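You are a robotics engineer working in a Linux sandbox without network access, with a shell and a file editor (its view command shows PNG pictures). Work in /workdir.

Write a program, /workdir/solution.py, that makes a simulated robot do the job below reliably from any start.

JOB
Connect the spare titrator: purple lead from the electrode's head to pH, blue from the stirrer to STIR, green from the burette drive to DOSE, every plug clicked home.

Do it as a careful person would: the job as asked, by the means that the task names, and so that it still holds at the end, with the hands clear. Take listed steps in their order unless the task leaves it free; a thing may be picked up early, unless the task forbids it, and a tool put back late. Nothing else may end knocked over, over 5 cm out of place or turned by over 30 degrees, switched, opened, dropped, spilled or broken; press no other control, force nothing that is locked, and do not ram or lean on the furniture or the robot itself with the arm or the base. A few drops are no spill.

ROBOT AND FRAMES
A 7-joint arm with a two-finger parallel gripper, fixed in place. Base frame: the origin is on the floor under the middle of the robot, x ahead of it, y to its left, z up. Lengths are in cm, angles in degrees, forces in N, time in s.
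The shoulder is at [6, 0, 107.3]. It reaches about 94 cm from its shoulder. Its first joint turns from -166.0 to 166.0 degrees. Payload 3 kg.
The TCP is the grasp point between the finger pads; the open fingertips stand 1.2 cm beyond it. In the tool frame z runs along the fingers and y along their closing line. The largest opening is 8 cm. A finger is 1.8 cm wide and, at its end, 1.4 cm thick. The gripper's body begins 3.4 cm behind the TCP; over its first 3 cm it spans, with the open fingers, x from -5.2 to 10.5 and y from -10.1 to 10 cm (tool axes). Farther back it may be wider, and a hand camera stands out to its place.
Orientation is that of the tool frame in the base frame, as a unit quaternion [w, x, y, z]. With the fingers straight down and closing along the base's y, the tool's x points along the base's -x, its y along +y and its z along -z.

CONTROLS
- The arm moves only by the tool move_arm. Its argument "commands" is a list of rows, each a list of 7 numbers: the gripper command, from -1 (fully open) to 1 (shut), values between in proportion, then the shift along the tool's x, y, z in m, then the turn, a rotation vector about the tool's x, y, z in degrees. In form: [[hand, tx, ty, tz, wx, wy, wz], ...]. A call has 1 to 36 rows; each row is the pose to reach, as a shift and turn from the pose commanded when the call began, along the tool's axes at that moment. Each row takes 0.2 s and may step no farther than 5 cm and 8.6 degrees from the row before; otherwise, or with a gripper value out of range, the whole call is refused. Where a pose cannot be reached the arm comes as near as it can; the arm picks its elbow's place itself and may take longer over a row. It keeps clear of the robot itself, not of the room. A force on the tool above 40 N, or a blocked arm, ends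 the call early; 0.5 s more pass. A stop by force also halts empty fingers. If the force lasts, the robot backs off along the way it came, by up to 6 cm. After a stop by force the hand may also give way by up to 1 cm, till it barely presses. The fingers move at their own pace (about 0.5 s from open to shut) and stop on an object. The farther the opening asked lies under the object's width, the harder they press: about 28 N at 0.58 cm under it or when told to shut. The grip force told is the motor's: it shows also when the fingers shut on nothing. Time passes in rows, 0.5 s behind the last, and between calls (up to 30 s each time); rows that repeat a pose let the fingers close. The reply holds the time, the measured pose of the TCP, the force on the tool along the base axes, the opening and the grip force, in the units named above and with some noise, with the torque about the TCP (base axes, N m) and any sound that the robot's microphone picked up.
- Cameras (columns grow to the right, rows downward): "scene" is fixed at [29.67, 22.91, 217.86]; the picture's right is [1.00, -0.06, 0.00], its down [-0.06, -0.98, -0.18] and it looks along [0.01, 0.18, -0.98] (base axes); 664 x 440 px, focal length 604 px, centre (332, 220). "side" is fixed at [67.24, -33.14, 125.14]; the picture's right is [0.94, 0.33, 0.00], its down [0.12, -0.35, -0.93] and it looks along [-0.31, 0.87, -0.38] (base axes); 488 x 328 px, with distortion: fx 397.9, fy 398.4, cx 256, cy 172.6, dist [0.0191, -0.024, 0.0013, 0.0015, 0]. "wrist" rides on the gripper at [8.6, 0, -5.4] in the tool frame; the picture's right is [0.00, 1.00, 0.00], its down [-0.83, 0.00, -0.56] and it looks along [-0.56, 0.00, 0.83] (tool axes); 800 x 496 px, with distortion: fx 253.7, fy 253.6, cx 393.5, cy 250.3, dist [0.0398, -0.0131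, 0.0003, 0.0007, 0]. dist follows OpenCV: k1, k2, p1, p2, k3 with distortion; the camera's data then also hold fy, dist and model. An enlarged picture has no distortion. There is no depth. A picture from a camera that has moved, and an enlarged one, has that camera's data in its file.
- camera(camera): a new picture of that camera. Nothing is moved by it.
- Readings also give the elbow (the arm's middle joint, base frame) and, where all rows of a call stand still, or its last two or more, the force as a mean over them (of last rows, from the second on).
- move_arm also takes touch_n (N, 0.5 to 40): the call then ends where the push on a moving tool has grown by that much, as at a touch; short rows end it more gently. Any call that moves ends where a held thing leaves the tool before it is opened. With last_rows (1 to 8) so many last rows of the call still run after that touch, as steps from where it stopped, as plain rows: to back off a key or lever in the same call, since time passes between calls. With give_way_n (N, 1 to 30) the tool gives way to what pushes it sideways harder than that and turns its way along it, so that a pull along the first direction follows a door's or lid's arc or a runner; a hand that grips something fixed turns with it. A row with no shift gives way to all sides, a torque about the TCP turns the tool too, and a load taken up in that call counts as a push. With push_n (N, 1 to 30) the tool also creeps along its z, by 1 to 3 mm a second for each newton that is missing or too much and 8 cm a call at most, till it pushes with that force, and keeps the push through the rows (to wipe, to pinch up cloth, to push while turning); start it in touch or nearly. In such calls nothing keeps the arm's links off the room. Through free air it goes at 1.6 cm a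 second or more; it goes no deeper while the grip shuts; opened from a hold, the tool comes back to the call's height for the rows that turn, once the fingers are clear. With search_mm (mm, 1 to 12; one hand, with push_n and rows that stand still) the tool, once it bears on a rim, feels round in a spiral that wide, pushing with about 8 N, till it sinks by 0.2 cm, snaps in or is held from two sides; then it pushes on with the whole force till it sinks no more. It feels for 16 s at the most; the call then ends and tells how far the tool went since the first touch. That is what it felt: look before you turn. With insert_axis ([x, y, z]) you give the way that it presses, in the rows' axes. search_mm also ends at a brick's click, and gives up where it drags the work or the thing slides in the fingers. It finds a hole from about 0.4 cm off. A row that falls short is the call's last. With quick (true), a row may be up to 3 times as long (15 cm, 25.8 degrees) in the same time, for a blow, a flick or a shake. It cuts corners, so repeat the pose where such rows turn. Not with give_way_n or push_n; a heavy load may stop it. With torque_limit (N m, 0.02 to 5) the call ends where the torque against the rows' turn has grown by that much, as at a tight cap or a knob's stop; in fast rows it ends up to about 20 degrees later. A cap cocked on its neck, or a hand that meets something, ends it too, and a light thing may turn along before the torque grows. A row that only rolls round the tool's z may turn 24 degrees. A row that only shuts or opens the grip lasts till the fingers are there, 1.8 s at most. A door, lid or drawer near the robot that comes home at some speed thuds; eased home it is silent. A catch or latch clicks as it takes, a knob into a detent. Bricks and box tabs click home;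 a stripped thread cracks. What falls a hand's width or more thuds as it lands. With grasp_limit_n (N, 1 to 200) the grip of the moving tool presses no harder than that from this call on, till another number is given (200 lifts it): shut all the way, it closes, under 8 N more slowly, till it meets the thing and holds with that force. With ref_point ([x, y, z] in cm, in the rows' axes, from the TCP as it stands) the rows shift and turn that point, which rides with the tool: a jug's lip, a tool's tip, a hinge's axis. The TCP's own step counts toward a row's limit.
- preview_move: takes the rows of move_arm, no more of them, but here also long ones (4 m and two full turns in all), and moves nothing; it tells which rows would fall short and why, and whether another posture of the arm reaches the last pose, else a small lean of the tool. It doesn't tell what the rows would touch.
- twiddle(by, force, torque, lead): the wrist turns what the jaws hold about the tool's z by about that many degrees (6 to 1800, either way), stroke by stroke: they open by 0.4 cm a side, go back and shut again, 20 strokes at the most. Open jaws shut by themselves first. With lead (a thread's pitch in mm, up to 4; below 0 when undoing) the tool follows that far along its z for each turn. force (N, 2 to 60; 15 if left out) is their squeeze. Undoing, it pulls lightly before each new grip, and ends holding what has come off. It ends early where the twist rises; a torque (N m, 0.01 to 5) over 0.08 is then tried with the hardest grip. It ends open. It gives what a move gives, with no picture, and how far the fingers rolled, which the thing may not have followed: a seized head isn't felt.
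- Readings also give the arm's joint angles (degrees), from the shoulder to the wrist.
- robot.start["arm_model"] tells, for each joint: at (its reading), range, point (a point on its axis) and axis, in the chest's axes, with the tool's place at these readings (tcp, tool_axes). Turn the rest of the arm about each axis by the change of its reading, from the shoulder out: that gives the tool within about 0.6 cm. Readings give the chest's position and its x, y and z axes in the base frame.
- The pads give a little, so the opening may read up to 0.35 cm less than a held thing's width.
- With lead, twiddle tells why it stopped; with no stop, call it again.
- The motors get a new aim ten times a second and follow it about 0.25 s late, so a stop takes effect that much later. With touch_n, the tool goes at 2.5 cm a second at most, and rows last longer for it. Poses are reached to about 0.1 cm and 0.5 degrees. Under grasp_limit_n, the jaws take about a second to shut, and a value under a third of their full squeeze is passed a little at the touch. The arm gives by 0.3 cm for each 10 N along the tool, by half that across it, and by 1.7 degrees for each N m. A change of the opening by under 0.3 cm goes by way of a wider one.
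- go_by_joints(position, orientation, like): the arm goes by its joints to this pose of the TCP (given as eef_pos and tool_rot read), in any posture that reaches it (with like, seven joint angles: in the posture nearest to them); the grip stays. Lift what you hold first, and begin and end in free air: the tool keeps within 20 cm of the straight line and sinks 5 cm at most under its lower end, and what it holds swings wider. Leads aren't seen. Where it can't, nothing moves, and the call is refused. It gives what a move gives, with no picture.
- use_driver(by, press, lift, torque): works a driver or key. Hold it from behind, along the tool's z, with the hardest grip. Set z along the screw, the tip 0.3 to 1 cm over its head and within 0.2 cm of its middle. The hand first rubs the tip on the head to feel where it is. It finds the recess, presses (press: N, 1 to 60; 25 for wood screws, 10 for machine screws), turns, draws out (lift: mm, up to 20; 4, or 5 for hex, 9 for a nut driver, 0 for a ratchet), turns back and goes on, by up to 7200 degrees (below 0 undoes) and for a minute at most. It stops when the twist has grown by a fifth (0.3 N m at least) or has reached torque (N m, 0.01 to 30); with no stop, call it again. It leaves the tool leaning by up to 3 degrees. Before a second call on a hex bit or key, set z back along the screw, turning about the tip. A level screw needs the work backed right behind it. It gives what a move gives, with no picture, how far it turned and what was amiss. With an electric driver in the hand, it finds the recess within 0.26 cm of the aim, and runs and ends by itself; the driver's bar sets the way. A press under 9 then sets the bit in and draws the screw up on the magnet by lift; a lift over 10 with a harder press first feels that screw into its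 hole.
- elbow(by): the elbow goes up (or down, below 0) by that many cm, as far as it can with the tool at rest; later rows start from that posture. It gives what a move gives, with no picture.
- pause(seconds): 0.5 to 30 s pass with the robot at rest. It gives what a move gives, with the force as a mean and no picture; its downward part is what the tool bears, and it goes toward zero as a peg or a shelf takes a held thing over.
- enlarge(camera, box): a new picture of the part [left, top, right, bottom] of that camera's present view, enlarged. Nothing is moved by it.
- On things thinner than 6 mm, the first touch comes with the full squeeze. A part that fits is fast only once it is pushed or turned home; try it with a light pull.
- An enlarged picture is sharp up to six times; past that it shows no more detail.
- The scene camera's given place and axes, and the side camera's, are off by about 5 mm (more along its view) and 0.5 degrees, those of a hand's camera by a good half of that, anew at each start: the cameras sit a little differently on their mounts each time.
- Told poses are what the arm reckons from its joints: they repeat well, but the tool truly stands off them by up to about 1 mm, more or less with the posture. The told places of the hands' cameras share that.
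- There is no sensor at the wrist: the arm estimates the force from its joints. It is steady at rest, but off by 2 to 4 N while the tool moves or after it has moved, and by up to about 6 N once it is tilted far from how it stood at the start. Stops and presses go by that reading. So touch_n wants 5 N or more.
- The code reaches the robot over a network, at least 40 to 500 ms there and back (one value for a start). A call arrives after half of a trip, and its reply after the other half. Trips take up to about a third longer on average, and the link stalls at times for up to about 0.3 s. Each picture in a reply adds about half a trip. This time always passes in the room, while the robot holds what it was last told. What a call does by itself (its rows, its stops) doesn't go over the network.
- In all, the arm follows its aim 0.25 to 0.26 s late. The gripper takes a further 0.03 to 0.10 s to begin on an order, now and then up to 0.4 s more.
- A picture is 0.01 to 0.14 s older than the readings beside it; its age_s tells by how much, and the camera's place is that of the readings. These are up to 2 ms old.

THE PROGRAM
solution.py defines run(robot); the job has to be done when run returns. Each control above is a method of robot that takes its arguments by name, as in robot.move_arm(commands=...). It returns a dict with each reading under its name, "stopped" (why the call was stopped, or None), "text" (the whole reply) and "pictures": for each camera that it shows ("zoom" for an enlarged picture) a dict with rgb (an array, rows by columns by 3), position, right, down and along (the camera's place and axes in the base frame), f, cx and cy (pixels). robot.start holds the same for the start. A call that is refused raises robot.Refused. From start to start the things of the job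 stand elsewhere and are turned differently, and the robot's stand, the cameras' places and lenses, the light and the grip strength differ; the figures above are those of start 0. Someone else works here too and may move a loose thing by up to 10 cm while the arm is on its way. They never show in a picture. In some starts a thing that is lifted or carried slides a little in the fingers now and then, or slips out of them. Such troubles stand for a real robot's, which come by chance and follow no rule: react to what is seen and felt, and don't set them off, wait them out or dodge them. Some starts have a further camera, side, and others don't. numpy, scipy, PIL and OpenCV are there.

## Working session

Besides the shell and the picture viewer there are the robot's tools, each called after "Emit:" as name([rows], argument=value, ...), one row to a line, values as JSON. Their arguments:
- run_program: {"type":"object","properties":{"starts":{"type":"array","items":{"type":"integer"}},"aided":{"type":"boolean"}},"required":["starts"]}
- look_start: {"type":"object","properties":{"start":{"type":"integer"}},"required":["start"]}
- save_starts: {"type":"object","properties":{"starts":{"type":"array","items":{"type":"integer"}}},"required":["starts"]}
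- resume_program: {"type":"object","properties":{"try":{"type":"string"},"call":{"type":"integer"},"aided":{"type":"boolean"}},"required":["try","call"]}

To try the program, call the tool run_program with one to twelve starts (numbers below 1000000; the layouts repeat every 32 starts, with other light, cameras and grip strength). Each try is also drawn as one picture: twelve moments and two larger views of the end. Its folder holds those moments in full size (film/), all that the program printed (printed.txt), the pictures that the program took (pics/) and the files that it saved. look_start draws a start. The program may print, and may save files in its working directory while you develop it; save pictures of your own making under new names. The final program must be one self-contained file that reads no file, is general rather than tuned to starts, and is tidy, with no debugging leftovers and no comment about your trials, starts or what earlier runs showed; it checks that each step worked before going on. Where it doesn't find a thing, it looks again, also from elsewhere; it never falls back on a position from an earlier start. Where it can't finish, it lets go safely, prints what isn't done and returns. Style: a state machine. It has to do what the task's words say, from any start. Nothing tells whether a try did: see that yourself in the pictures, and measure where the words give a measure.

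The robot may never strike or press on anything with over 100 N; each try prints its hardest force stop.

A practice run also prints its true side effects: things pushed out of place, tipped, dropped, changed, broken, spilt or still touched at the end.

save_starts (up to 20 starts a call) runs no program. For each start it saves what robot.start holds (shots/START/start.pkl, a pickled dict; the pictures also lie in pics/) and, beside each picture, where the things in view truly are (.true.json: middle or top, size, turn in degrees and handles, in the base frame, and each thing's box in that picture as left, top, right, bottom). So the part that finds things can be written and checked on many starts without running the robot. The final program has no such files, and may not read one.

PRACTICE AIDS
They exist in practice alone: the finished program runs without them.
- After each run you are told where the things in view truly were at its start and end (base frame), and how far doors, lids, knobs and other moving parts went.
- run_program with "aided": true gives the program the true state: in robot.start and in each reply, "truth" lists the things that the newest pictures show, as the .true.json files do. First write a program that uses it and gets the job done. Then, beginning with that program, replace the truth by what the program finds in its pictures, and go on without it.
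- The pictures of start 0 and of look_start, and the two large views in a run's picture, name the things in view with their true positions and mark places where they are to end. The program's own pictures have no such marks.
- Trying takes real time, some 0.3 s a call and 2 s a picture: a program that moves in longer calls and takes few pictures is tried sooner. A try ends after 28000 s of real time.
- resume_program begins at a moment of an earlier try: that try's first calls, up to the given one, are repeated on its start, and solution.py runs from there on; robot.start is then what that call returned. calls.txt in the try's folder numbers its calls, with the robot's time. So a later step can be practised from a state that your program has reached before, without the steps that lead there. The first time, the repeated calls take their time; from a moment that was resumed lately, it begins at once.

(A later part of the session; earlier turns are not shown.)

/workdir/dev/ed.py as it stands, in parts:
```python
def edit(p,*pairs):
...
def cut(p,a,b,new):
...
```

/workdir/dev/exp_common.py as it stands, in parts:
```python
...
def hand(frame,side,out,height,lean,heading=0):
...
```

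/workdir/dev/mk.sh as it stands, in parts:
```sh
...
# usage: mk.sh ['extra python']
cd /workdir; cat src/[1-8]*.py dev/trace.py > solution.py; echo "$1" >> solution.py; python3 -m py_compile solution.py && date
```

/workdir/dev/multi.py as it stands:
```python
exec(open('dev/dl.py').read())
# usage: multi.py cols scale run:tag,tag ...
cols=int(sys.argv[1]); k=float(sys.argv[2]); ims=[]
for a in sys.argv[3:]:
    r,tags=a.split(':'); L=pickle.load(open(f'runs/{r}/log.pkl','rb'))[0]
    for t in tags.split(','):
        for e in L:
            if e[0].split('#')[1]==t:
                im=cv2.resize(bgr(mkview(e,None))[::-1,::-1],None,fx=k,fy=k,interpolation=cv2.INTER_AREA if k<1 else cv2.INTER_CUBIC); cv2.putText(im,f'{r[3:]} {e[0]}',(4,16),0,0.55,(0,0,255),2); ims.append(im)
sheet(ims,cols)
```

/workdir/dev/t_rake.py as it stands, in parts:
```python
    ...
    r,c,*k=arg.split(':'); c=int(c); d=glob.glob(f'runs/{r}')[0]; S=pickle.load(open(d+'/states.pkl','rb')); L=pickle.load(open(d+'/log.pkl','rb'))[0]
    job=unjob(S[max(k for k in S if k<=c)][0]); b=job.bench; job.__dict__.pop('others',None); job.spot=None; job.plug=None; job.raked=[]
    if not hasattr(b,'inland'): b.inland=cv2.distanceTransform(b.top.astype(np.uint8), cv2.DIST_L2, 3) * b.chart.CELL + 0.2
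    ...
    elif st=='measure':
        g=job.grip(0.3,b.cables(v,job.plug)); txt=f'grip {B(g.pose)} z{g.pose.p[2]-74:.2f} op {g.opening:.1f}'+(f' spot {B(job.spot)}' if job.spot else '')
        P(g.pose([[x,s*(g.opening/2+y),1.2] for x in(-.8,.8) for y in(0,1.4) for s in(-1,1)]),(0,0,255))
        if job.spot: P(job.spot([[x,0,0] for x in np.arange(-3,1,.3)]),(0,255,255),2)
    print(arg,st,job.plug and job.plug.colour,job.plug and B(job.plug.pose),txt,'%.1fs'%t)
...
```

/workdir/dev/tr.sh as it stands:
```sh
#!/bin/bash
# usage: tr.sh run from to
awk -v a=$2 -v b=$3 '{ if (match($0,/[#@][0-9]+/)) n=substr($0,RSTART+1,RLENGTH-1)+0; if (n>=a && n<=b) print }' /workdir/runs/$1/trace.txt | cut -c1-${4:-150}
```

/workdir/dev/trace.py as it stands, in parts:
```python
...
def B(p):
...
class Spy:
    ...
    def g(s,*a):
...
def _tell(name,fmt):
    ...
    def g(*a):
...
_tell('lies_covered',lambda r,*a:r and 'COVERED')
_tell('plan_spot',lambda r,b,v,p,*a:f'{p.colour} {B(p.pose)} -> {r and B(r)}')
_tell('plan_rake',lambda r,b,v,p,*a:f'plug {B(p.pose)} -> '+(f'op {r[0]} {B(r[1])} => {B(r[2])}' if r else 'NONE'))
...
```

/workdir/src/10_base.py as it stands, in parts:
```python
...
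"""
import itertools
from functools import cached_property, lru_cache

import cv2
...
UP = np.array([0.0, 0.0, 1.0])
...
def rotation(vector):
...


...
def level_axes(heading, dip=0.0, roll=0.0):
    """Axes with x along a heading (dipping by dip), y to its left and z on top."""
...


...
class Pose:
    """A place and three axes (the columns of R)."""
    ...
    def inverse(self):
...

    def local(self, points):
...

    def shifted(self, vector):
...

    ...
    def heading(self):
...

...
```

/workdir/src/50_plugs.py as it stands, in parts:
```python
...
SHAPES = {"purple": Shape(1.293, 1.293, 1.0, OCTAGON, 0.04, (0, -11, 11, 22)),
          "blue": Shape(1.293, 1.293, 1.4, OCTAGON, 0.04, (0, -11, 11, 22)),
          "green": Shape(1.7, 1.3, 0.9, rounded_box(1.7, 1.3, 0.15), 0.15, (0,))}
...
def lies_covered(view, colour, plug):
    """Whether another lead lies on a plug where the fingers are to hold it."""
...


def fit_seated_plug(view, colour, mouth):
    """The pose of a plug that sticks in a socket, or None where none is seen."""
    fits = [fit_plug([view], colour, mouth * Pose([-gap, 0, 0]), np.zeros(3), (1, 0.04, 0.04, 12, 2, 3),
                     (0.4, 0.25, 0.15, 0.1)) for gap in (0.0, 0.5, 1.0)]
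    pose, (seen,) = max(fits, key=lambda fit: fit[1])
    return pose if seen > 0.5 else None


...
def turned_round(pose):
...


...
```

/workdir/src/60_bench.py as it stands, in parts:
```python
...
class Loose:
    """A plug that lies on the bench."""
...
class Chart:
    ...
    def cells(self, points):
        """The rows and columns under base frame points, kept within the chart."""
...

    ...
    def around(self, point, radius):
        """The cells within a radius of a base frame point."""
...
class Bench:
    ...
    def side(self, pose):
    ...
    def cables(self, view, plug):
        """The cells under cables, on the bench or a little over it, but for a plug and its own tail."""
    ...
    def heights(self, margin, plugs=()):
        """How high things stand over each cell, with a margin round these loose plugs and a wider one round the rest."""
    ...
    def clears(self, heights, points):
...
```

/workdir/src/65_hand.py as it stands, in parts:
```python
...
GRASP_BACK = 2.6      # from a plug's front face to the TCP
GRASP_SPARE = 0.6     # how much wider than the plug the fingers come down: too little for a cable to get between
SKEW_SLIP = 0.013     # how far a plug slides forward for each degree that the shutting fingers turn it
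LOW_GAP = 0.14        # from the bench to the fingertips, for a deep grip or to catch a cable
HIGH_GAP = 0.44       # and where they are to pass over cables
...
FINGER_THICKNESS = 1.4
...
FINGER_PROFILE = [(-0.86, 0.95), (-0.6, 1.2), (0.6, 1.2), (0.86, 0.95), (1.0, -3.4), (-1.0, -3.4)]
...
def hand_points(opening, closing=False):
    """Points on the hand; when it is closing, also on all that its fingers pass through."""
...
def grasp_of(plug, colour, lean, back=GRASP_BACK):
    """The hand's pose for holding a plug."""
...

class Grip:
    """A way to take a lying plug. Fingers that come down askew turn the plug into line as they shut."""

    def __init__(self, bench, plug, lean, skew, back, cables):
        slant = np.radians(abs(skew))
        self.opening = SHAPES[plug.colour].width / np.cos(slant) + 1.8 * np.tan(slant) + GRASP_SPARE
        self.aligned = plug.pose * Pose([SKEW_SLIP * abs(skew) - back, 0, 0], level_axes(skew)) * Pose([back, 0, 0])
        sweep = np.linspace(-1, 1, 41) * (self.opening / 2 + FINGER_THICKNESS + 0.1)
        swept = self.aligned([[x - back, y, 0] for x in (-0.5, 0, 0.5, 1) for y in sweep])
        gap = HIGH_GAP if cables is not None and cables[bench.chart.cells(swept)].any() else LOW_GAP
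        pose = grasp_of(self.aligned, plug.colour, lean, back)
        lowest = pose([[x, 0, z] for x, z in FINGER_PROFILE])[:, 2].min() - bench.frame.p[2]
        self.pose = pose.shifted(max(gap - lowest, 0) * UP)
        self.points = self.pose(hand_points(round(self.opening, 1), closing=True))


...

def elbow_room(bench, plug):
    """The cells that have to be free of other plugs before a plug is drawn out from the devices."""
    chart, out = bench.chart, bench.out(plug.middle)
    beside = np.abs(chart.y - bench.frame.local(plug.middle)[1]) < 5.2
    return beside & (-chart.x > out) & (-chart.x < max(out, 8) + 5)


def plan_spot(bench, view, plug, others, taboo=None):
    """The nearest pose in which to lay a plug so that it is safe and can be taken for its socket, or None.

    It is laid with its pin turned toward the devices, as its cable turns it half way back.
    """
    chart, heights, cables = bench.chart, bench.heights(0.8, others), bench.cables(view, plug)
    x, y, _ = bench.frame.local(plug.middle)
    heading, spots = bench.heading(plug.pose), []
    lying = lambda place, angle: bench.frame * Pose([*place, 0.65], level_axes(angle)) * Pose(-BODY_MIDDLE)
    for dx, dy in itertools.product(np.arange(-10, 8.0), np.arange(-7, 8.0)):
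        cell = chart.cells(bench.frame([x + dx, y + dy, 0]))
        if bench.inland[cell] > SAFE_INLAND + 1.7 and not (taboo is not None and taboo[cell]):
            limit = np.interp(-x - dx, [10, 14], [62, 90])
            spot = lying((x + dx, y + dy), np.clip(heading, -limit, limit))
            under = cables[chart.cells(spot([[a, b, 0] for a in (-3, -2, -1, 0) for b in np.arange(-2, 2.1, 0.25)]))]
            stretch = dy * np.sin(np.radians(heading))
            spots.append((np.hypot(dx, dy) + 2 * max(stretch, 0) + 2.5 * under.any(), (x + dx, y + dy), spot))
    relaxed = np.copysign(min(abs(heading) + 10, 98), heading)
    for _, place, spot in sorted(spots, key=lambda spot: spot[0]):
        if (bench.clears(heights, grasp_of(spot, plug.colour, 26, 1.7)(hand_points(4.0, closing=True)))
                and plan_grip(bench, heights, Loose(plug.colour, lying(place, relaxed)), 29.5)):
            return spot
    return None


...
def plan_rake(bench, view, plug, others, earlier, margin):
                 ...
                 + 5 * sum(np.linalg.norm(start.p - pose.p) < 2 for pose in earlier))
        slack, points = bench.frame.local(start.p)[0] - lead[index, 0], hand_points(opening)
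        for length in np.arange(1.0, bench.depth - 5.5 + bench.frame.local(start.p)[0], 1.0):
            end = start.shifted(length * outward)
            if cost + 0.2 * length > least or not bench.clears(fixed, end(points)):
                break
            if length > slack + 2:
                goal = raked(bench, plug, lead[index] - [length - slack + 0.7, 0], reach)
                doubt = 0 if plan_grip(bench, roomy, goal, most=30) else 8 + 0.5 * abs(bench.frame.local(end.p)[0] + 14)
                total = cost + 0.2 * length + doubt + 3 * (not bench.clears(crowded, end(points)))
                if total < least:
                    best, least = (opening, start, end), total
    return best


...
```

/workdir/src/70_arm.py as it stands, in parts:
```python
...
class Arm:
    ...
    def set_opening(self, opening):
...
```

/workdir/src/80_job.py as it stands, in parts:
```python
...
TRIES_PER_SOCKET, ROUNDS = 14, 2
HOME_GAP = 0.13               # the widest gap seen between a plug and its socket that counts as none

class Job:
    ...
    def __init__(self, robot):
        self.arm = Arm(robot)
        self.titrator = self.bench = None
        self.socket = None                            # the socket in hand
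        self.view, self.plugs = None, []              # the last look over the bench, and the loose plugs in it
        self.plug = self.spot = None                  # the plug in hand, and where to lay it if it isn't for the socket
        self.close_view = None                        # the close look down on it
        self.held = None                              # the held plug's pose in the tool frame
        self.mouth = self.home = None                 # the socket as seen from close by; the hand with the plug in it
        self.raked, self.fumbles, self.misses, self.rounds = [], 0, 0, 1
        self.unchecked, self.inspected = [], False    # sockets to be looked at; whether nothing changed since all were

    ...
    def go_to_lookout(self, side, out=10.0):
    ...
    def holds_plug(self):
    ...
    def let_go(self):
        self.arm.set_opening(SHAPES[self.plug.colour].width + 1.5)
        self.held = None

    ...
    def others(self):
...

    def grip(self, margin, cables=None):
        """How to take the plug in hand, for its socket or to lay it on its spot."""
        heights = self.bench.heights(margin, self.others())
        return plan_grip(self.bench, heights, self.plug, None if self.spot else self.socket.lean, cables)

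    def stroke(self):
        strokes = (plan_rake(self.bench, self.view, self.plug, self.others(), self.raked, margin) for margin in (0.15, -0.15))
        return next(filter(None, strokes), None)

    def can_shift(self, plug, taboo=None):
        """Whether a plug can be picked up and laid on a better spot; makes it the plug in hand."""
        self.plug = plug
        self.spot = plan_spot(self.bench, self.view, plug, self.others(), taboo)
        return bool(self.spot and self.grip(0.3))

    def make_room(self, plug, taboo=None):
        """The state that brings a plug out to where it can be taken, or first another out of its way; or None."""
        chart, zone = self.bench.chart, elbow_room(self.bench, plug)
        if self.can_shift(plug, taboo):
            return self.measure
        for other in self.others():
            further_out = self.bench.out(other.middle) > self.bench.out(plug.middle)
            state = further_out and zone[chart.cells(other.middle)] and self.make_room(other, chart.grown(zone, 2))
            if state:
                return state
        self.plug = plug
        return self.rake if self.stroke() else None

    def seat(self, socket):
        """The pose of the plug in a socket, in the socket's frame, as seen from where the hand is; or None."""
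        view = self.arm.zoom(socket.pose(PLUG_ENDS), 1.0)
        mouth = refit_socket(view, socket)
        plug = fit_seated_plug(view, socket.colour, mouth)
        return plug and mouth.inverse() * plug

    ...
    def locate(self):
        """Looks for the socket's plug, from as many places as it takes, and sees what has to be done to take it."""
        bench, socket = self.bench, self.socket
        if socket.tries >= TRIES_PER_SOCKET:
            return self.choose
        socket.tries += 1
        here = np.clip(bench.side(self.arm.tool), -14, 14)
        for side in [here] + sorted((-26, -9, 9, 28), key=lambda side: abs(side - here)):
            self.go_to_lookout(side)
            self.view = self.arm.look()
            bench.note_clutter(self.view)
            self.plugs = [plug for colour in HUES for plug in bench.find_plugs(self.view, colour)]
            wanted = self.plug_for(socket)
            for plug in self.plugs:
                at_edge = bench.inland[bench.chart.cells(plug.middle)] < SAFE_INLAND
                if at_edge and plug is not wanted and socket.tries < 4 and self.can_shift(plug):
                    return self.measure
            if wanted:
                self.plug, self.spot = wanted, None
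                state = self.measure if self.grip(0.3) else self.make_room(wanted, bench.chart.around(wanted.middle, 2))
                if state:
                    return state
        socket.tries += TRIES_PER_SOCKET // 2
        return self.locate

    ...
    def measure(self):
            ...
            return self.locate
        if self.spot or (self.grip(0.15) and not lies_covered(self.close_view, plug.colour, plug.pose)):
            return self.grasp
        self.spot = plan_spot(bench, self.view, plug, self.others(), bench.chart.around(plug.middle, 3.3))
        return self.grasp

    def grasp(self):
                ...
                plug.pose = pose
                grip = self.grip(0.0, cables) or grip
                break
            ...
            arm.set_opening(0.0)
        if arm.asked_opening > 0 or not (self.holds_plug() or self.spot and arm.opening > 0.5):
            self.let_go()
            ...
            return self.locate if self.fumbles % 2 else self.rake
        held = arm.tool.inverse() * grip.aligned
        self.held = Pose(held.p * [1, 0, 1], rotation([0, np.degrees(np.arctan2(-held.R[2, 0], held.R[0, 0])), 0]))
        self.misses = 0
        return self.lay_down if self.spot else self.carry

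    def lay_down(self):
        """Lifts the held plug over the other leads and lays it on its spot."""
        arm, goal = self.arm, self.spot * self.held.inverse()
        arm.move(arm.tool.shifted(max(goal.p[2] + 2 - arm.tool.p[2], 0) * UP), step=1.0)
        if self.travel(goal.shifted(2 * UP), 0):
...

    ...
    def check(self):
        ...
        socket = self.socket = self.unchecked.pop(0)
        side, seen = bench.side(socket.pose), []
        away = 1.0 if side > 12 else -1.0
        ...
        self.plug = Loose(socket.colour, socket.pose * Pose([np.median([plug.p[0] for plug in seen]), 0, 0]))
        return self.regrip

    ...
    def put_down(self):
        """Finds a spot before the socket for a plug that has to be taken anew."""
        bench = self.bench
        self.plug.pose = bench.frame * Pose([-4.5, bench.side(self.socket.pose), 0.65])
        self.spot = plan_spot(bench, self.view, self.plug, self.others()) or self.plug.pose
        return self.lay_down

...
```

```bash
cd /workdir && dev/tr.sh 027_start32 96 176 135 | grep -v "^locate\|^grasp" | sed 's/ \[[-0-9, ]*\]  / /' | head -100; python3 dev/multi.py 3 0.6 027_start32:17,74,98,100,102,108,123,125,127,132,139,146
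```

```text
choose @96 the electrode's head 
   #97 t139 move 4 u13.97 v9.93 z26.97 h0 F [0, 0, 1] w 2.79  
     plan_spot blue u33.46 v7.51 z0.65 h95 -> u33.39 v10.92 z0.65 h72
measure @98 the stirrer blue u33.46 v7.51 z0.65 h95
   #99 t142 move 7 u32.04 v7.34 z19.80 h40 F [1, 0, 1] w 5.37  
     fit_lying_plug u33.38 v7.58 z0.65 h95 dip 0.0 seen 0.96
   #101 t145 move 4 u31.77 v8.55 z3.90 h40 F [1, 0, 0] w 5.37  
     fit_lying_plug u33.38 v7.57 z0.76 h95 dip -0.2 seen 0.88
   #103 t147 move 7 u31.55 v8.29 z3.54 h59 F [1, 1, 0] w 1.87 stopped in row 4: the force on the tool pa
   #104 t148 move 9 u31.55 v8.38 z3.41 h59 F [1, 0, 0] w 1.87 stopped in row 2: the force on the tool pa
   #105 t150 move 2 u31.57 v8.43 z3.42 h60 F [-1, 1, 0] w 2.79  
   #106 t151 move 2 u31.53 v8.38 z8.48 h60 F [1, 1, 0] w 2.79  
   #107 t154 move 12 u13.92 v10.04 z26.87 h-0 F [1, 1, 1] w 2.79  
     plan_spot blue u33.43 v7.49 z0.64 h94 -> u33.35 v10.91 z0.65 h72
measure @108 the stirrer blue u33.43 v7.49 z0.64 h94
   #109 t157 move 7 u31.87 v7.42 z19.64 h39 F [1, 0, 2] w 5.37  
     fit_lying_plug u33.36 v7.59 z0.65 h95 dip 0.0 seen 0.90
   #111 t159 move 4 u31.75 v8.41 z4.10 h40 F [1, 1, 1] w 5.37  
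     fit_lying_plug u33.37 v7.62 z0.74 h95 dip -0.3 seen 0.66
   #113 t160 move 1 u31.65 v7.47 z2.68 h40 F [1, 1, 2] w 5.37  
   #114 t162 move 5 u31.65 v7.48 z1.59 h40 F [1, 0, 1] w 5.37  
   #115 t163 move 2 u31.72 v7.47 z1.72 h40 F [1, 0, 1] w 2.99  
lay_down @115 the stirrer 
   #116 t164 move 2 u31.69 v7.51 z3.52 h40 F [1, -1, 0] w 2.99  
   #117 t166 move 5 u31.15 v11.60 z3.77 h72 F [2, 0, 0] w 2.96  
   #118 t167 move 1 u31.09 v11.64 z2.82 h72 F [1, 1, 0] w 2.96  
   #119 t168 move 5 u31.04 v11.73 z1.74 h72 F [1, 1, 0] w 2.96  
   #120 t170 move 2 u31.03 v11.72 z1.73 h72 F [1, 1, 0] w 3.03  
   #121 t171 move 4 u30.93 v11.74 z6.71 h72 F [1, 1, -1] w 3.03  
   #122 t174 move 14 u14.07 v10.04 z26.96 h0 F [0, 1, 0] w 3.03  
   #124 t176 move 2 u8.98 v9.97 z27.04 h0 F [1, 1, 0] w 3.03  
   #126 t179 move 6 u27.99 v9.87 z27.01 h-0 F [1, -1, 1] w 3.03  
   #128 t182 move 10 u-9.03 v10.10 z27.01 h-0 F [0, 1, 0] w 3.03  
measure @129 the stirrer blue u-6.48 v13.27 z0.65 h58
   #130 t185 move 9 u-7.76 v14.08 z19.63 h58 F [0, 1, -1] w 2.99  
     fit_lying_plug u-6.50 v13.28 z0.66 h58 dip -0.1 seen 0.96
   #132 t187 move 4 u-8.68 v15.67 z4.32 h58 F [1, 1, 0] w 2.99  
     fit_lying_plug u-6.51 v13.33 z0.56 h59 dip 7.2 seen 0.41
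     fit_raised_plug u-6.69 v13.38 z1.27 h58 dip -6.0 seen 0.30
   #134 t190 move 1 u-8.76 v14.62 z3.06 h58 F [-1, 0, 4] w 2.99  
   #135 t192 move 6 u-8.82 v14.56 z3.08 h58 F [1, 0, 1] w 2.99 stopped in row 3: the force on the tool 
   #136 t193 move 2 u-8.77 v14.59 z3.07 h58 F [2, 0, 3] w 3.03  
   #137 t194 move 2 u-8.72 v14.68 z7.97 h58 F [1, 0, -1] w 3.03  
rake @137 the stirrer blue u-6.50 v13.28 z0.66 h58
     plan_rake plug u-6.50 v13.28 z0.66 h58 -> op 0.0 u-8.20 v11.65 z1.51 h0 => u-8.20 v15.65 z1.51 h0
   #138 t198 move 15 u-8.17 v12.60 z4.04 h-0 F [0, 0, 1] w 2.99  
   #139 t198 move 1 u-8.21 v11.67 z2.76 h-0 F [1, 0, 0] w 2.99  
   #140 t201 move 6 u-8.28 v11.60 z1.93 h0 F [0, 0, 2] w 2.99 stopped in row 6: the force on the tool cha
   #141 t202 move 5 u-8.17 v15.48 z1.79 h-1 F [3, 0, 6] w 2.99  
   #142 t204 move 2 u-8.20 v15.72 z6.43 h-0 F [1, 0, 0] w 2.99  
   #143 t206 move 8 u-8.08 v9.99 z27.03 h0 F [1, 1, 0] w 2.99  
measure @144 the stirrer blue u-5.25 v16.69 z0.65 h88
   #145 t210 move 13 u-6.86 v16.73 z19.70 h88 F [0, 1, 0] w 2.99  
     fit_lying_plug u-5.26 v16.73 z0.65 h88 dip -0.0 seen 0.57
   #147 t212 move 4 u-7.82 v17.85 z4.21 h88 F [1, 1, 1] w 2.99  
     fit_lying_plug u-5.28 v16.70 z0.72 h88 dip 0.1 seen 0.94
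   #149 t213 move 1 u-7.89 v16.71 z3.08 h88 F [1, 2, 3] w 2.99  
   #150 t215 move 6 u-7.92 v16.72 z3.08 h88 F [1, 0, 3] w 2.99 stopped in row 3: the force on the too
   #151 t216 move 2 u-7.87 v16.79 z3.07 h88 F [1, 0, 3] w 3.03  
   #152 t217 move 2 u-7.87 v16.88 z8.04 h88 F [0, 1, -1] w 3.03  
   #153 t221 move 16 u-7.87 v10.02 z27.02 h0 F [-1, -1, 0] w 3.03  
measure @154 the stirrer blue u-5.03 v19.14 z0.65 h107
   #155 t225 move 15 u-6.45 v18.65 z19.56 h107 F [0, 1, 0] w 2.99  
     fit_lying_plug u-5.54 v20.90 z0.64 h145 dip 0.2 seen 0.18
   #157 t229 move 15 u-6.44 v10.02 z27.01 h1 F [0, 0, -1] w 2.99  
measure @158 the stirrer blue u-5.37 v20.96 z0.65 h119
   #159 t234 move 17 u-6.62 v20.24 z19.74 h118 F [0, 0, 1] w 2.99  
     fit_lying_plug u-6.87 v21.13 z0.59 h159 dip 1.9 seen 0.52
   #161 t237 move 6 u-7.91 v19.75 z4.06 h159 F [0, 0, 1] w 2.99  
     fit_lying_plug u-6.45 v22.11 z0.43 h159 dip -0.4 seen 0.10
     fit_raised_plug u-6.76 v21.52 z0.62 h165 dip 12.7 seen 0.26
   #163 t240 move 1 u-7.79 v18.68 z2.73 h159 F [0, 0, 0] w 2.99  
   #164 t241 move 5 u-7.86 v18.64 z2.14 h159 F [-1, 1, 2] w 2.99 stopped in row 5: the force on the to
   #165 t242 move 2 u-7.80 v18.79 z2.16 h159 F [0, 1, 1] w 3.03  
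   #166 t244 move 2 u-7.77 v18.84 z7.12 h159 F [0, 0, -1] w 3.03  
rake @166 the stirrer blue u-6.87 v21.13 z0.59 h159
     plan_rake plug u-6.87 v21.13 z0.59 h159 -> NONE
     plan_rake plug u-6.87 v21.13 z0.59 h159 -> NONE
   #167 t250 move 24 u-7.77 v9.97 z27.02 h0 F [0, 1, 1] w 3.03  
   #169 t252 move 2 u-8.93 v10.08 z26.97 h-1 F [0, 2, -1] w 3.03  
   #171 t254 move 4 u9.00 v10.00 z27.04 h0 F [0, 0, 0] w 3.03  
   #173 t256 move 8 u-26.05 v10.01 z26.99 h0 F [-1, 1, -1] w 3.03  
   #175 t260 move 12 u28.08 v10.04 z26.98 h0 F [0, 0, 0] w 3.03  
choose @176 the stirrer 
```

View /workdir/view/a.png

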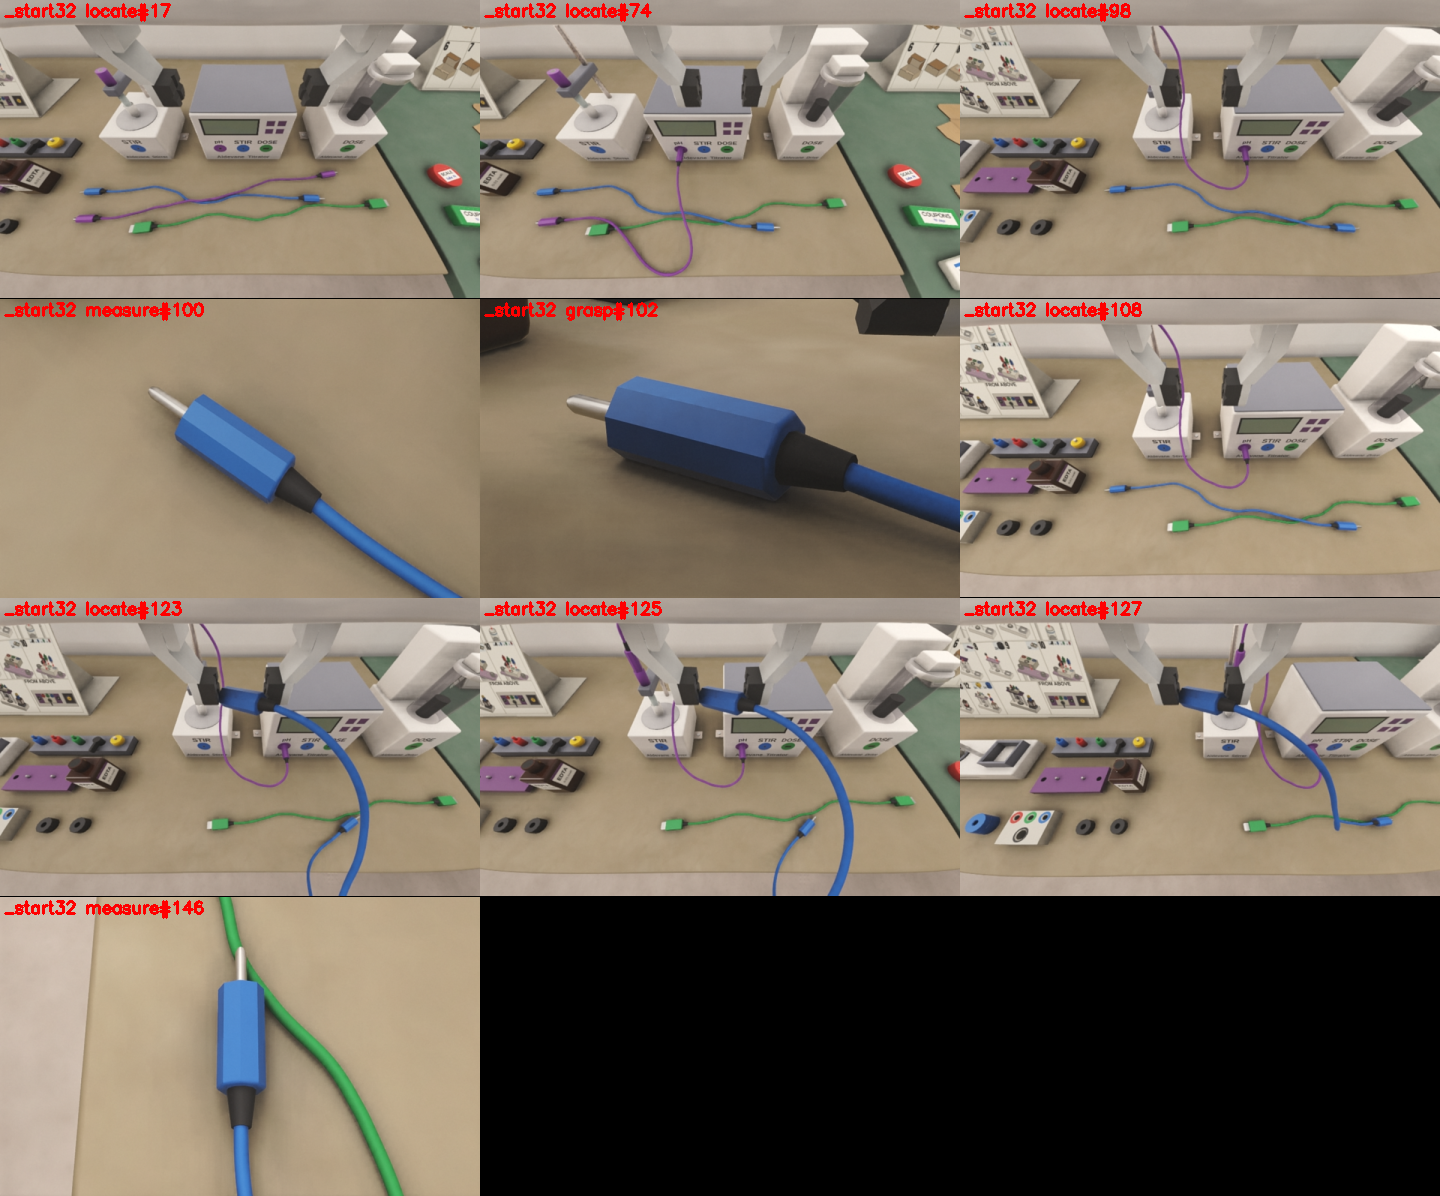

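```bash
cd /workdir && dev/tr.sh 027_start43 160 252 135 | grep "fit_seated\|fit_held\|regrip\|snap\|pop\|stopped"; echo; dev/tr.sh 027_start40 180 215 135 | grep "fit_seated\|regrip\|snap\|pop\|stopped"; echo;  dev/tr.sh 027_start35 78 98 135 | grep -v "#" | head -8; dev/tr.sh 027_start44 55 58; dev/tr.sh 027_start46 154 157; python3 dev/multi.py 3 0.6 027_start43:44,83,116,135,155,172,220,239 027_start35:80,177 027_start44:55 027_start46:152
```

```text
     fit_held_plug [0.19, -0.01, 0.13] [-0.0, -11.6, 0.3]
     fit_held_plug [1.23, -0.02, 0.19] [-0.0, -4.8, -0.3]
   #198 t279 move 12 u-5.03 v3.52 z6.09 h0 F [-22, 1, 1] w 1.62 [51, 36, -45, 134, 108, 19, -88] snap  
     fit_seated_plug green [-0.09, 0.01, -0.01] [0.4, -0.0, -0.0]
     fit_seated_plug green [-0.08, -0.0, -0.01] [1.8, 0.5, 0.1]
     fit_seated_plug green [-0.09, 0.01, -0.01] [0.6, 0.2, 0.0]
     fit_seated_plug blue [-0.01, 0.0, -0.0] [7.9, -0.2, -1.1]
     fit_seated_plug purple [-0.15, 0.03, 0.01] [4.4, 0.4, -3.0]
     fit_seated_plug purple [-0.15, 0.03, 0.01] [7.9, 0.8, -2.8]
     fit_seated_plug purple [-0.13, 0.0, 0.0] [-10.0, -0.0, -3.2]
     fit_seated_plug purple [-0.18, 0.02, 0.01] [-17.9, 1.8, -1.8]
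     fit_seated_plug purple [-0.19, 0.02, 0.01] [-15.3, 2.3, -1.8]
     fit_seated_plug purple [-0.16, 0.02, -0.0] [18.9, 0.3, -2.2]
regrip @221 the electrode's head 
     fit_seated_plug purple NONE
     fit_seated_plug purple [-0.04, 0.0, 0.01] [-15.8, 1.9, -0.3]
     fit_seated_plug green [-0.09, 0.0, -0.01] [1.6, 0.0, -0.0]
     fit_seated_plug green [-0.09, 0.01, -0.01] [1.0, 0.4, 0.1]
     fit_seated_plug blue [-0.01, 0.0, -0.0] [7.6, -0.3, -1.1]
     fit_seated_plug purple [-0.14, 0.02, 0.01] [3.6, 0.4, -2.9]
     fit_seated_plug purple [-0.15, 0.03, 0.01] [7.9, 0.8, -2.8]
     fit_seated_plug purple [-0.13, 0.0, 0.01] [-10.8, -0.7, -3.1]
     fit_seated_plug purple [-0.03, 0.01, 0.01] [18.9, -0.1, -0.2]
     fit_seated_plug blue [-0.03, -0.01, -0.0] [-3.9, 0.1, 1.4]

     fit_seated_plug green [-0.1, -0.01, -0.01] [1.5, 0.2, 0.0]
     fit_seated_plug green [-0.08, -0.01, -0.01] [2.8, -0.0, 0.8]
     fit_seated_plug green [0.01, -0.02, -0.01] [1.7, -0.1, -0.3]
     fit_seated_plug blue [0.0, -0.01, 0.0] [-5.7, -0.0, 0.0]
     fit_seated_plug purple [-0.35, -0.01, 0.01] [-5.2, 0.5, -0.0]
     fit_seated_plug purple [-0.35, -0.01, 0.0] [-7.4, 0.2, -0.3]
     fit_seated_plug purple [-0.37, 0.02, 0.01] [-2.6, 1.6, -0.1]
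regrip @193 pH 
     fit_seated_plug purple [0.02, -0.01, 0.01] [-4.6, 0.5, 0.1]
     fit_seated_plug green [-0.09, -0.01, -0.01] [2.8, 0.4, 0.9]
     fit_seated_plug green [0.02, -0.02, -0.01] [1.8, -0.6, -0.5]
     fit_seated_plug blue [0.38, -0.0, 0.0] [-1.8, -0.1, 0.1]
     fit_seated_plug purple [0.02, -0.01, 0.01] [-4.8, 0.6, 0.2]
     fit_seated_plug blue [0.02, 0.0, 0.0] [-2.9, -0.1, -0.0]
     fit_seated_plug purple [-0.03, 0.01, -0.01] [-6.8, 1.3, -1.0]

choose @78 the electrode's head 
locate @78 the stirrer 
locate @88 the stirrer 
     plan_spot blue u29.61 v-0.46 z0.65 h-109 -> u24.71 v7.36 z0.65 h-62
     plan_rake plug u29.61 v-0.46 z0.65 h-109 -> NONE
     plan_rake plug u29.61 v-0.46 z0.65 h-109 -> NONE
locate @98 the stirrer 
choose @98 the stirrer 
   #56 t79 move 1 u19.11 v11.21 z2.73 h90 F [1, 0, 1] w 1.89 [18, 52, 44, 119, -19, 17, -69]   
   #57 t82 move 6 u19.17 v11.24 z1.49 h90 F [0, -1, 2] w 1.89 [19, 54, 43, 118, -19, 16, -69]  stopped in row 6: the force on the tool passed its limi
   #58 t83 move 2 u19.14 v11.22 z1.54 h90 F [2, -1, 3] w 1.26 [18, 54, 43, 118, -19, 16, -69]   
carry @58 the electrode's head 
   #154 t228 move 5 u10.87 v17.75 z1.52 h89 F [1, 0, 0] w 2.29 [-94, -40, 126, 144, 106, 53, -145]   
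   #155 t230 move 2 u10.86 v17.73 z1.53 h89 F [1, 1, 0] w 1.61 [-94, -40, 126, 144, 106, 54, -145]   
carry @155 DOSE 
   #156 t232 move 18 u9.88 v17.11 z14.98 h84 F [1, -2, 1] w 0.0 [-54, -10, 81, 153, 75, 34, -122] thud stopped in row 6: the held thing left the tool;
   #157 t233 move 2 u9.89 v17.12 z14.98 h84 F [0, -1, 1] w 3.2 [-54, -10, 81, 153, 75, 34, -122]   
locate @157 DOSE 
```

View /workdir/view/a.png

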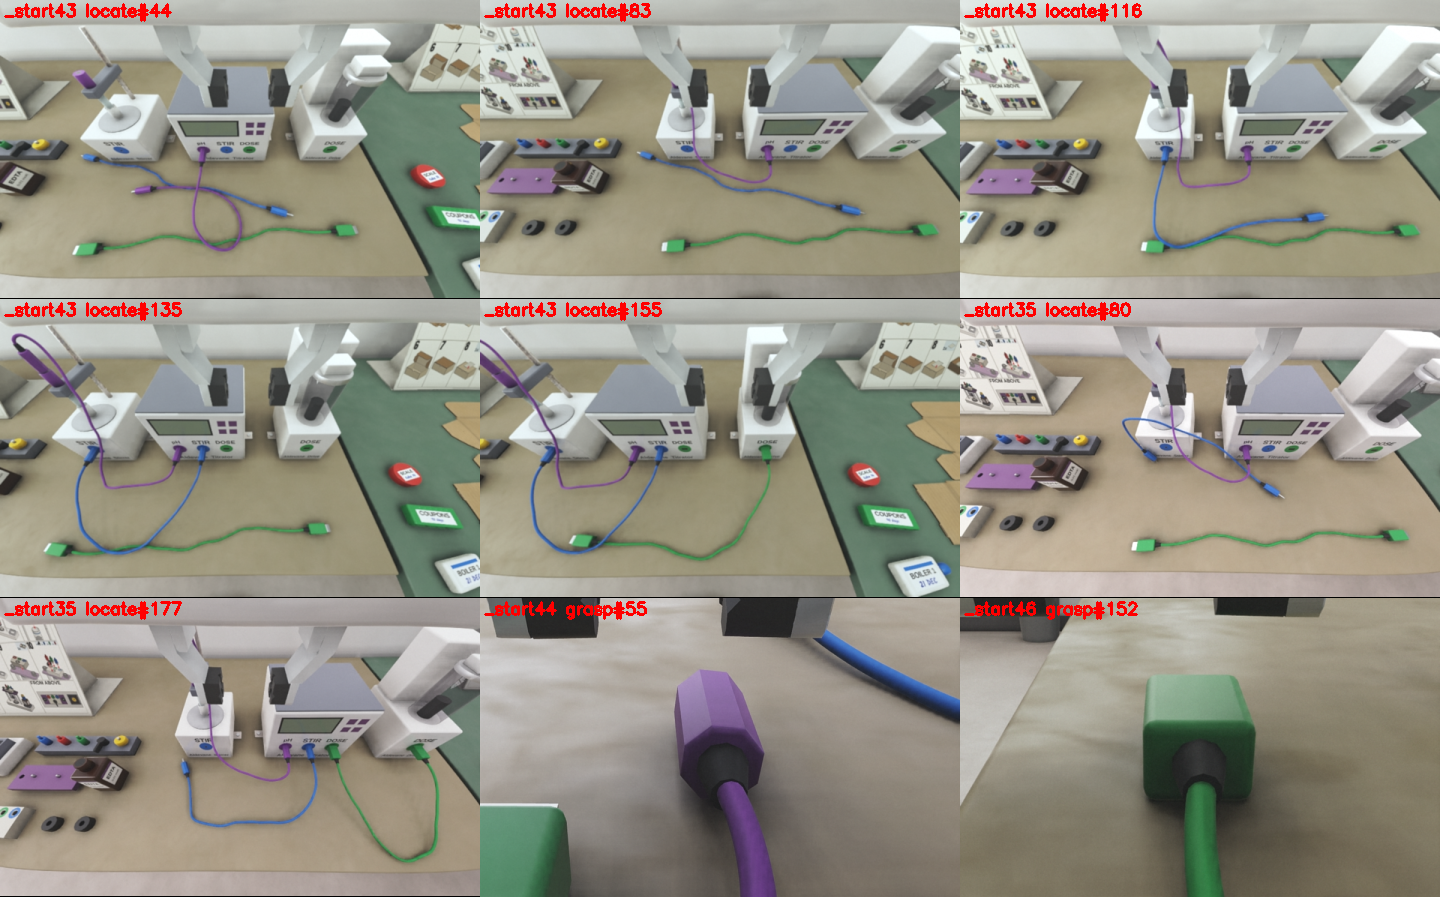

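```bash
cd /workdir && dev/tr.sh 027_start35 64 70 135; python3 dev/multi.py 3 0.6 027_start35:17,43,58,80,82,84; ls runs/027_start35/film
```

```text
   #64 t97 move 5 u17.00 v9.77 z1.72 h77 F [0, 0, 0] w 2.81 [22, 56, 39, 108, -24, 18, -54]   
   #65 t98 move 2 u16.99 v9.77 z1.75 h77 F [0, 0, 1] w 1.26 [22, 56, 40, 108, -24, 18, -54]   
carry @65 the electrode's head 
   #66 t101 move 8 u12.06 v11.98 z32.92 h77 F [0, -1, -2] w 1.24 [-15, 27, 79, 115, -6, 48, -60]   
   #67 t105 move 18 u22.61 v-0.23 z23.88 h180 F [0, -1, -1] w 1.22 [35, 38, 39, 99, -126, 36, -61]   
aim @67 the electrode's head 
     fit_held_plug [0.06, -0.03, 0.09] [0.0, 2.1, -0.0]
     refit_socket [0.07, -0.13, 0.15] [0.0, 0.0, 0.0]
   #70 t108 move 4 u22.60 v-4.49 z22.98 h179 F [0, 0, 0] w 1.24 [37, 46, 37, 89, -123, 34, -68]   
insert @70 the electrode's head 
00_0s.png
01_20s.png
02_45s.png
03_64s.png
04_81s.png
05_101s.png
06_131s.png
07_157s.png
08_185s.png
09_220s.png
10_275s.png
11_319s.png
```

View /workdir/view/a.png

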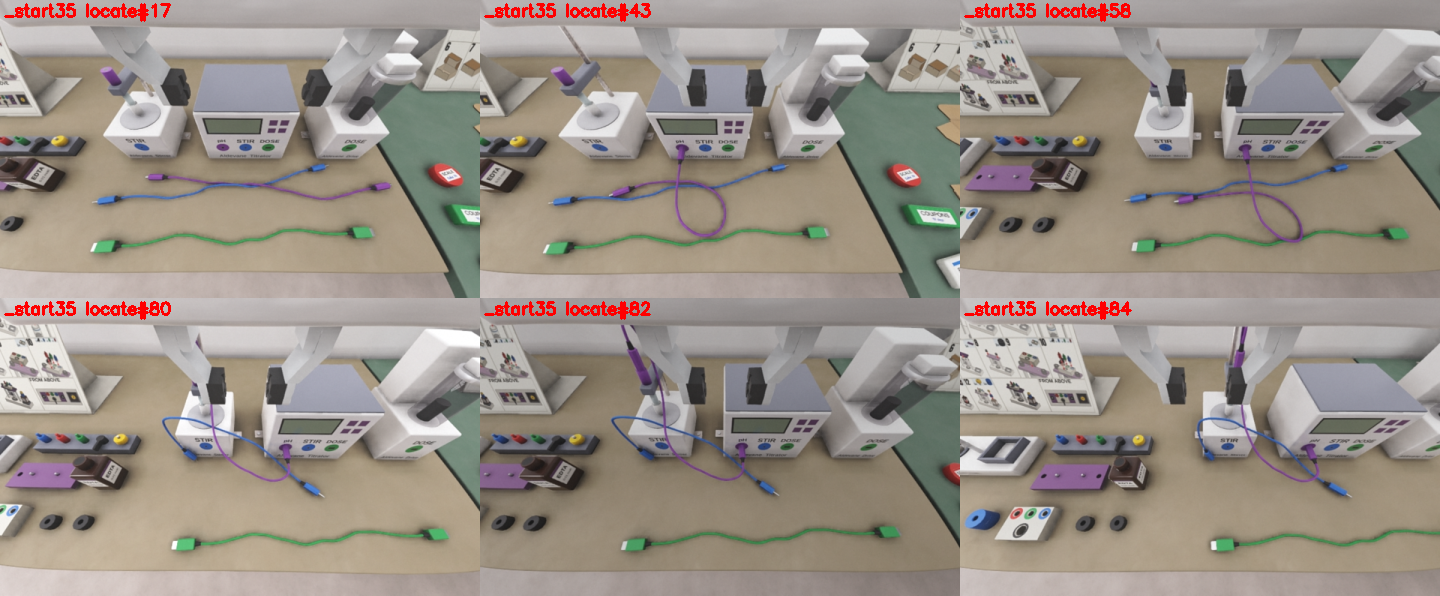

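```bash
cd /workdir && cp -r src old/src_027 && python3 - <<'E'
exec(open('dev/ed.py').read())
edit('src/10_base.py',("import itertools\n","import itertools\nfrom collections import namedtuple\n"))
cut('src/65_hand.py','class Grip:','def elbow_room','''# A way to take a lying plug: the hand's lean, its skew to the plug, how far back it holds it,
# whether it takes no heed of the plug's dip, and whether it comes from the pin's end.
Way = namedtuple("Way", "lean skew back level backward")
WAYS_TO_MOVE = [Way(lean, skew, back + SKEW_SLIP * skew, True, backward)
                for backward in (False, True) for back in (1.7, 0.8, 2.4)
                for skew in (0, 15, 30, 40, 48, 55) for lean in (26, 10) if back == 1.7 or skew <= 30]
EASY_WAYS_TO_MOVE = [way for way in WAYS_TO_MOVE if way.skew <= 30 and not way.backward]


def ways_to_plug_in(lean):
    return [Way(lean, skew, GRASP_BACK, level, False) for skew in (0, 8, 16, 24) for level in (False, True)]


class Grip:
    """The hand's pose and opening for taking a plug. Fingers that come down askew turn it into line as they shut."""

    def __init__(self, bench, plug, way, cables):
        lying = Pose(plug.pose.p, level_axes(plug.pose.heading)) if way.level else plug.pose
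        lying = turned_round(lying) if way.backward else lying
        slant, skew = np.radians(way.skew), -np.copysign(way.skew, bench.heading(lying))
        aligned = lying * Pose([SKEW_SLIP * way.skew - way.back, 0, 0], level_axes(skew)) * Pose([way.back, 0, 0])
        self.way = way
        self.opening = SHAPES[plug.colour].width / np.cos(slant) + 1.8 * np.tan(slant) + GRASP_SPARE
        self.aligned = turned_round(aligned) if way.backward else aligned
        sweep = np.linspace(-1, 1, 41) * (self.opening / 2 + FINGER_THICKNESS + 0.1)
        swept = aligned([[x - way.back, y, 0] for x in (-0.5, 0, 0.5, 1) for y in sweep])
        gap = HIGH_GAP if cables is not None and cables[bench.chart.cells(swept)].any() else LOW_GAP
        pose = grasp_of(aligned, plug.colour, way.lean, way.back)
        lowest = pose([[x, 0, z] for x, z in FINGER_PROFILE])[:, 2].min() - bench.frame.p[2]
        self.pose = pose.shifted(max(gap - lowest, 0) * UP)


def plan_grip(bench, heights, plug, ways, cables=None):
    """A grip in the first of these ways that the hand has room for, or None."""
    for way in ways:
        grip = Grip(bench, plug, way, cables)
        points = grip.pose(hand_points(round(grip.opening, 1), closing=True))
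        if bench.heading(grip.pose) > -125 and bench.clears(heights, points):
            return grip
    return None


''')
edit('src/65_hand.py',
('def plan_spot(bench, view, plug, others, taboo=None):','def plan_spot(bench, view, plug, others, taboo, held):'),
('and not (taboo is not None and taboo[cell]):','and not taboo[cell]:'),
('''        if (bench.clears(heights, grasp_of(spot, plug.colour, 26, 1.7)(hand_points(4.0, closing=True)))
                and plan_grip(bench, heights, Loose(plug.colour, lying(place, relaxed)), 29.5)):''',
'''        if (bench.clears(heights, (spot * held.inverse())(hand_points(4.0, closing=True)))
                and plan_grip(bench, heights, Loose(plug.colour, lying(place, relaxed)), ways_to_plug_in(29.5))):'''),
('plan_grip(bench, roomy, goal, most=30)','plan_grip(bench, roomy, goal, EASY_WAYS_TO_MOVE)'))
edit('src/50_plugs.py',('''    pose, (seen,) = max(fits, key=lambda fit: fit[1])
    return pose if seen > 0.5 else None
''','''    fits = [(seen, pose) for pose, (seen,) in fits if seen > 0.5 and mouth.local(pose.p)[0] < 0.15]
    return max(fits, key=lambda fit: fit[0])[1] if fits else None
'''))
J='src/80_job.py'
edit(J,
('''        self.plug = self.spot = None                  # the plug in hand, and where to lay it if it isn't for the socket
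''','''        self.plug = None                              # the plug in hand
        self.taboo = None                             # if it is only to be moved: the cells where it mustn't be laid
'''),
('HOME_GAP = 0.13 ','HOME_GAP = 0.115'),
('self.arm.set_opening(SHAPES[self.plug.colour].width + 1.5)','self.arm.set_opening(min(max(SHAPES[self.plug.colour].width, self.arm.opening) + 1.5, 8))'))
cut(J,'    def grip(self','    def stroke','''    def grip(self, margin, cables=None, way=None):
        """How to take the plug in hand, for its socket or to move it; in the given way, if there is one."""
        ways = [way] if way else ways_to_plug_in(self.socket.lean) if self.taboo is None else WAYS_TO_MOVE
        return plan_grip(self.bench, self.bench.heights(margin, self.others()), self.plug, ways, cables)

    def spot(self, held):
        return plan_spot(self.bench, self.view, self.plug, self.others(), self.taboo, held)

''')
cut(J,'    def can_shift','        """The state that brings','''    def can_shift(self, plug, taboo):
        """Whether a plug can be picked up and laid on a better spot; makes it the plug in hand."""
        self.plug, self.taboo = plug, taboo
        grip = self.grip(0.3)
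        return bool(grip and self.spot(grip.pose.inverse() * grip.aligned))

    def make_room(self, plug, taboo):
''')
edit(J,
('and socket.tries < 4 and self.can_shift(plug):','and socket.tries < 4 and self.can_shift(plug, ~bench.top):'),
('self.plug, self.spot = wanted, None','self.plug, self.taboo = wanted, None'),
('''        if self.spot or (self.grip(0.15) and not lies_covered(self.close_view, plug.colour, plug.pose)):
            return self.grasp
        self.spot = plan_spot(bench, self.view, plug, self.others(), bench.chart.around(plug.middle, 3.3))
        return self.grasp
''','''        if self.taboo is None and (lies_covered(self.close_view, plug.colour, plug.pose) or not self.grip(0.15)):
            if not self.can_shift(plug, bench.chart.around(plug.middle, 3.3)):
                self.taboo = None
        return self.grasp
'''),
('grip = self.grip(0.0, cables) or grip','grip = self.grip(-0.15, cables, grip.way) or grip'),
('''        if arm.asked_opening > 0 or not (self.holds_plug() or self.spot and arm.opening > 0.5):''',
'''        if arm.asked_opening > 0 or arm.opening < 0.5 or (self.taboo is None and not self.holds_plug()):'''),
('''        held = arm.tool.inverse() * grip.aligned
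        self.held = Pose(held.p * [1, 0, 1], rotation([0, np.degrees(np.arctan2(-held.R[2, 0], held.R[0, 0])), 0]))
        self.misses = 0
        return self.lay_down if self.spot else self.carry
''','''        crosswise = arm.opening > SHAPES[plug.colour].width + 1.0
        self.held, self.misses = arm.tool.inverse() * (plug.pose if crosswise else grip.aligned), 0
        if self.taboo is not None:
            return self.lay_down
        pitch = np.degrees(np.arctan2(-self.held.R[2, 0], self.held.R[0, 0]))
        self.held = Pose(self.held.p * [1, 0, 1], rotation([0, pitch, 0]))
        return self.carry
'''),
('''        """Lifts the held plug over the other leads and lays it on its spot."""
        arm, goal = self.arm, self.spot * self.held.inverse()
''','''        """Lifts the held plug over the other leads and lays it on a better spot, or back where it was."""
        arm, goal = self.arm, (self.spot(self.held) or self.plug.pose) * self.held.inverse()
'''),
('''        """Finds a spot before the socket for a plug that has to be taken anew."""
        bench = self.bench
        self.plug.pose = bench.frame * Pose([-4.5, bench.side(self.socket.pose), 0.65])
        self.spot = plan_spot(bench, self.view, self.plug, self.others()) or self.plug.pose
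''','''        """Has a plug that must be taken anew laid before its socket."""
        bench = self.bench
        self.plug.pose, self.taboo = bench.frame * Pose([-4.5, bench.side(self.socket.pose), 0.65]), ~bench.top
'''))
cut(J,'        side, seen = bench.side(socket.pose), []','        return self.regrip','''        side, gaps = bench.side(socket.pose), []
        away = 1.0 if side > 12 else -1.0
        for shift in (0, 2, -2) if socket.upright else (9 * away, -7 * away, 0):
            self.go_to_lookout(side + shift, 10.0 if socket.upright else 4.0)
            gap = self.gap(socket)
            gaps += [] if gap is None else [gap]
            if gaps and np.median(gaps) < HOME_GAP:
                return self.choose
        socket.plugged = False
        if not gaps:
            return self.choose
        self.plug = Loose(socket.colour, socket.pose * Pose([-np.median(gaps), 0, 0]))
''')
edit(J,('''    def seat(self, socket):
        """The pose of the plug in a socket, in the socket's frame, as seen from where the hand is; or None."""''','''    def gap(self, socket):
        """The gap between a socket and its plug, as seen from where the hand is; None where no plug is seen."""'''),
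('return plug and mouth.inverse() * plug','return plug and -mouth.local(plug.p)[0]'))
edit('dev/t_rake.py',("job.spot=None;","job.taboo=None;"),("g=job.grip(0.3,b.cables(v,job.plug));","g=job.grip(0.3,b.cables(v,job.plug)); spot=job.taboo is not None and job.spot(g.pose.inverse()*g.aligned);"),
("(f' spot {B(job.spot)}' if job.spot else '')","(f' spot {B(spot)}' if spot else '')"),("if job.spot: P(job.spot(","if spot: P(spot("))
edit('dev/trace.py',("_tell('plan_spot',lambda r,b,v,p,*a:f'{p.colour}","_tell('plan_spot',lambda r,b,v,p,*a:STATE[0]=='lay_down' and f'{p.colour}"))
E
grep -n "spot" src/80_job.py; python3 dev/t_rake.py 027_start35:17 027_start35:43 027_start35:80:3 027_start32:98 027_start44:36 026_start9:154
```

```text
89:    def spot(self, held):
90:        return plan_spot(self.bench, self.view, self.plug, self.others(), self.taboo, held)
97:        """Whether a plug can be picked up and laid on a better spot; makes it the plug in hand."""
100:        return bool(grip and self.spot(grip.pose.inverse() * grip.aligned))
265:        """Lifts the held plug over the other leads and lays it on a better spot, or back where it was."""
266:        arm, goal = self.arm, (self.spot(self.held) or self.plug.pose) * self.held.inverse()
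027_start35:17 rake purple u-30.6 v6.8 h-80 op 0.0 u-22.7 v7.0 h0 => u-22.7 v11.0 h0 0.7sTraceback (most recent call last):
  File "/workdir/dev/t_rake.py", line 11, in <module>
    t=time.time(); st=job.locate().__name__; t=time.time()-t; im=bgr(v,1.3)
                      ~~~~~~~~~~^^
  File "<string>", line 1316, in locate
  File "<string>", line 1226, in make_room
  File "<string>", line 1221, in can_shift
  File "<string>", line 54, in __call__
TypeError: float() argument must be a string or a real number, not 'Pose'
```

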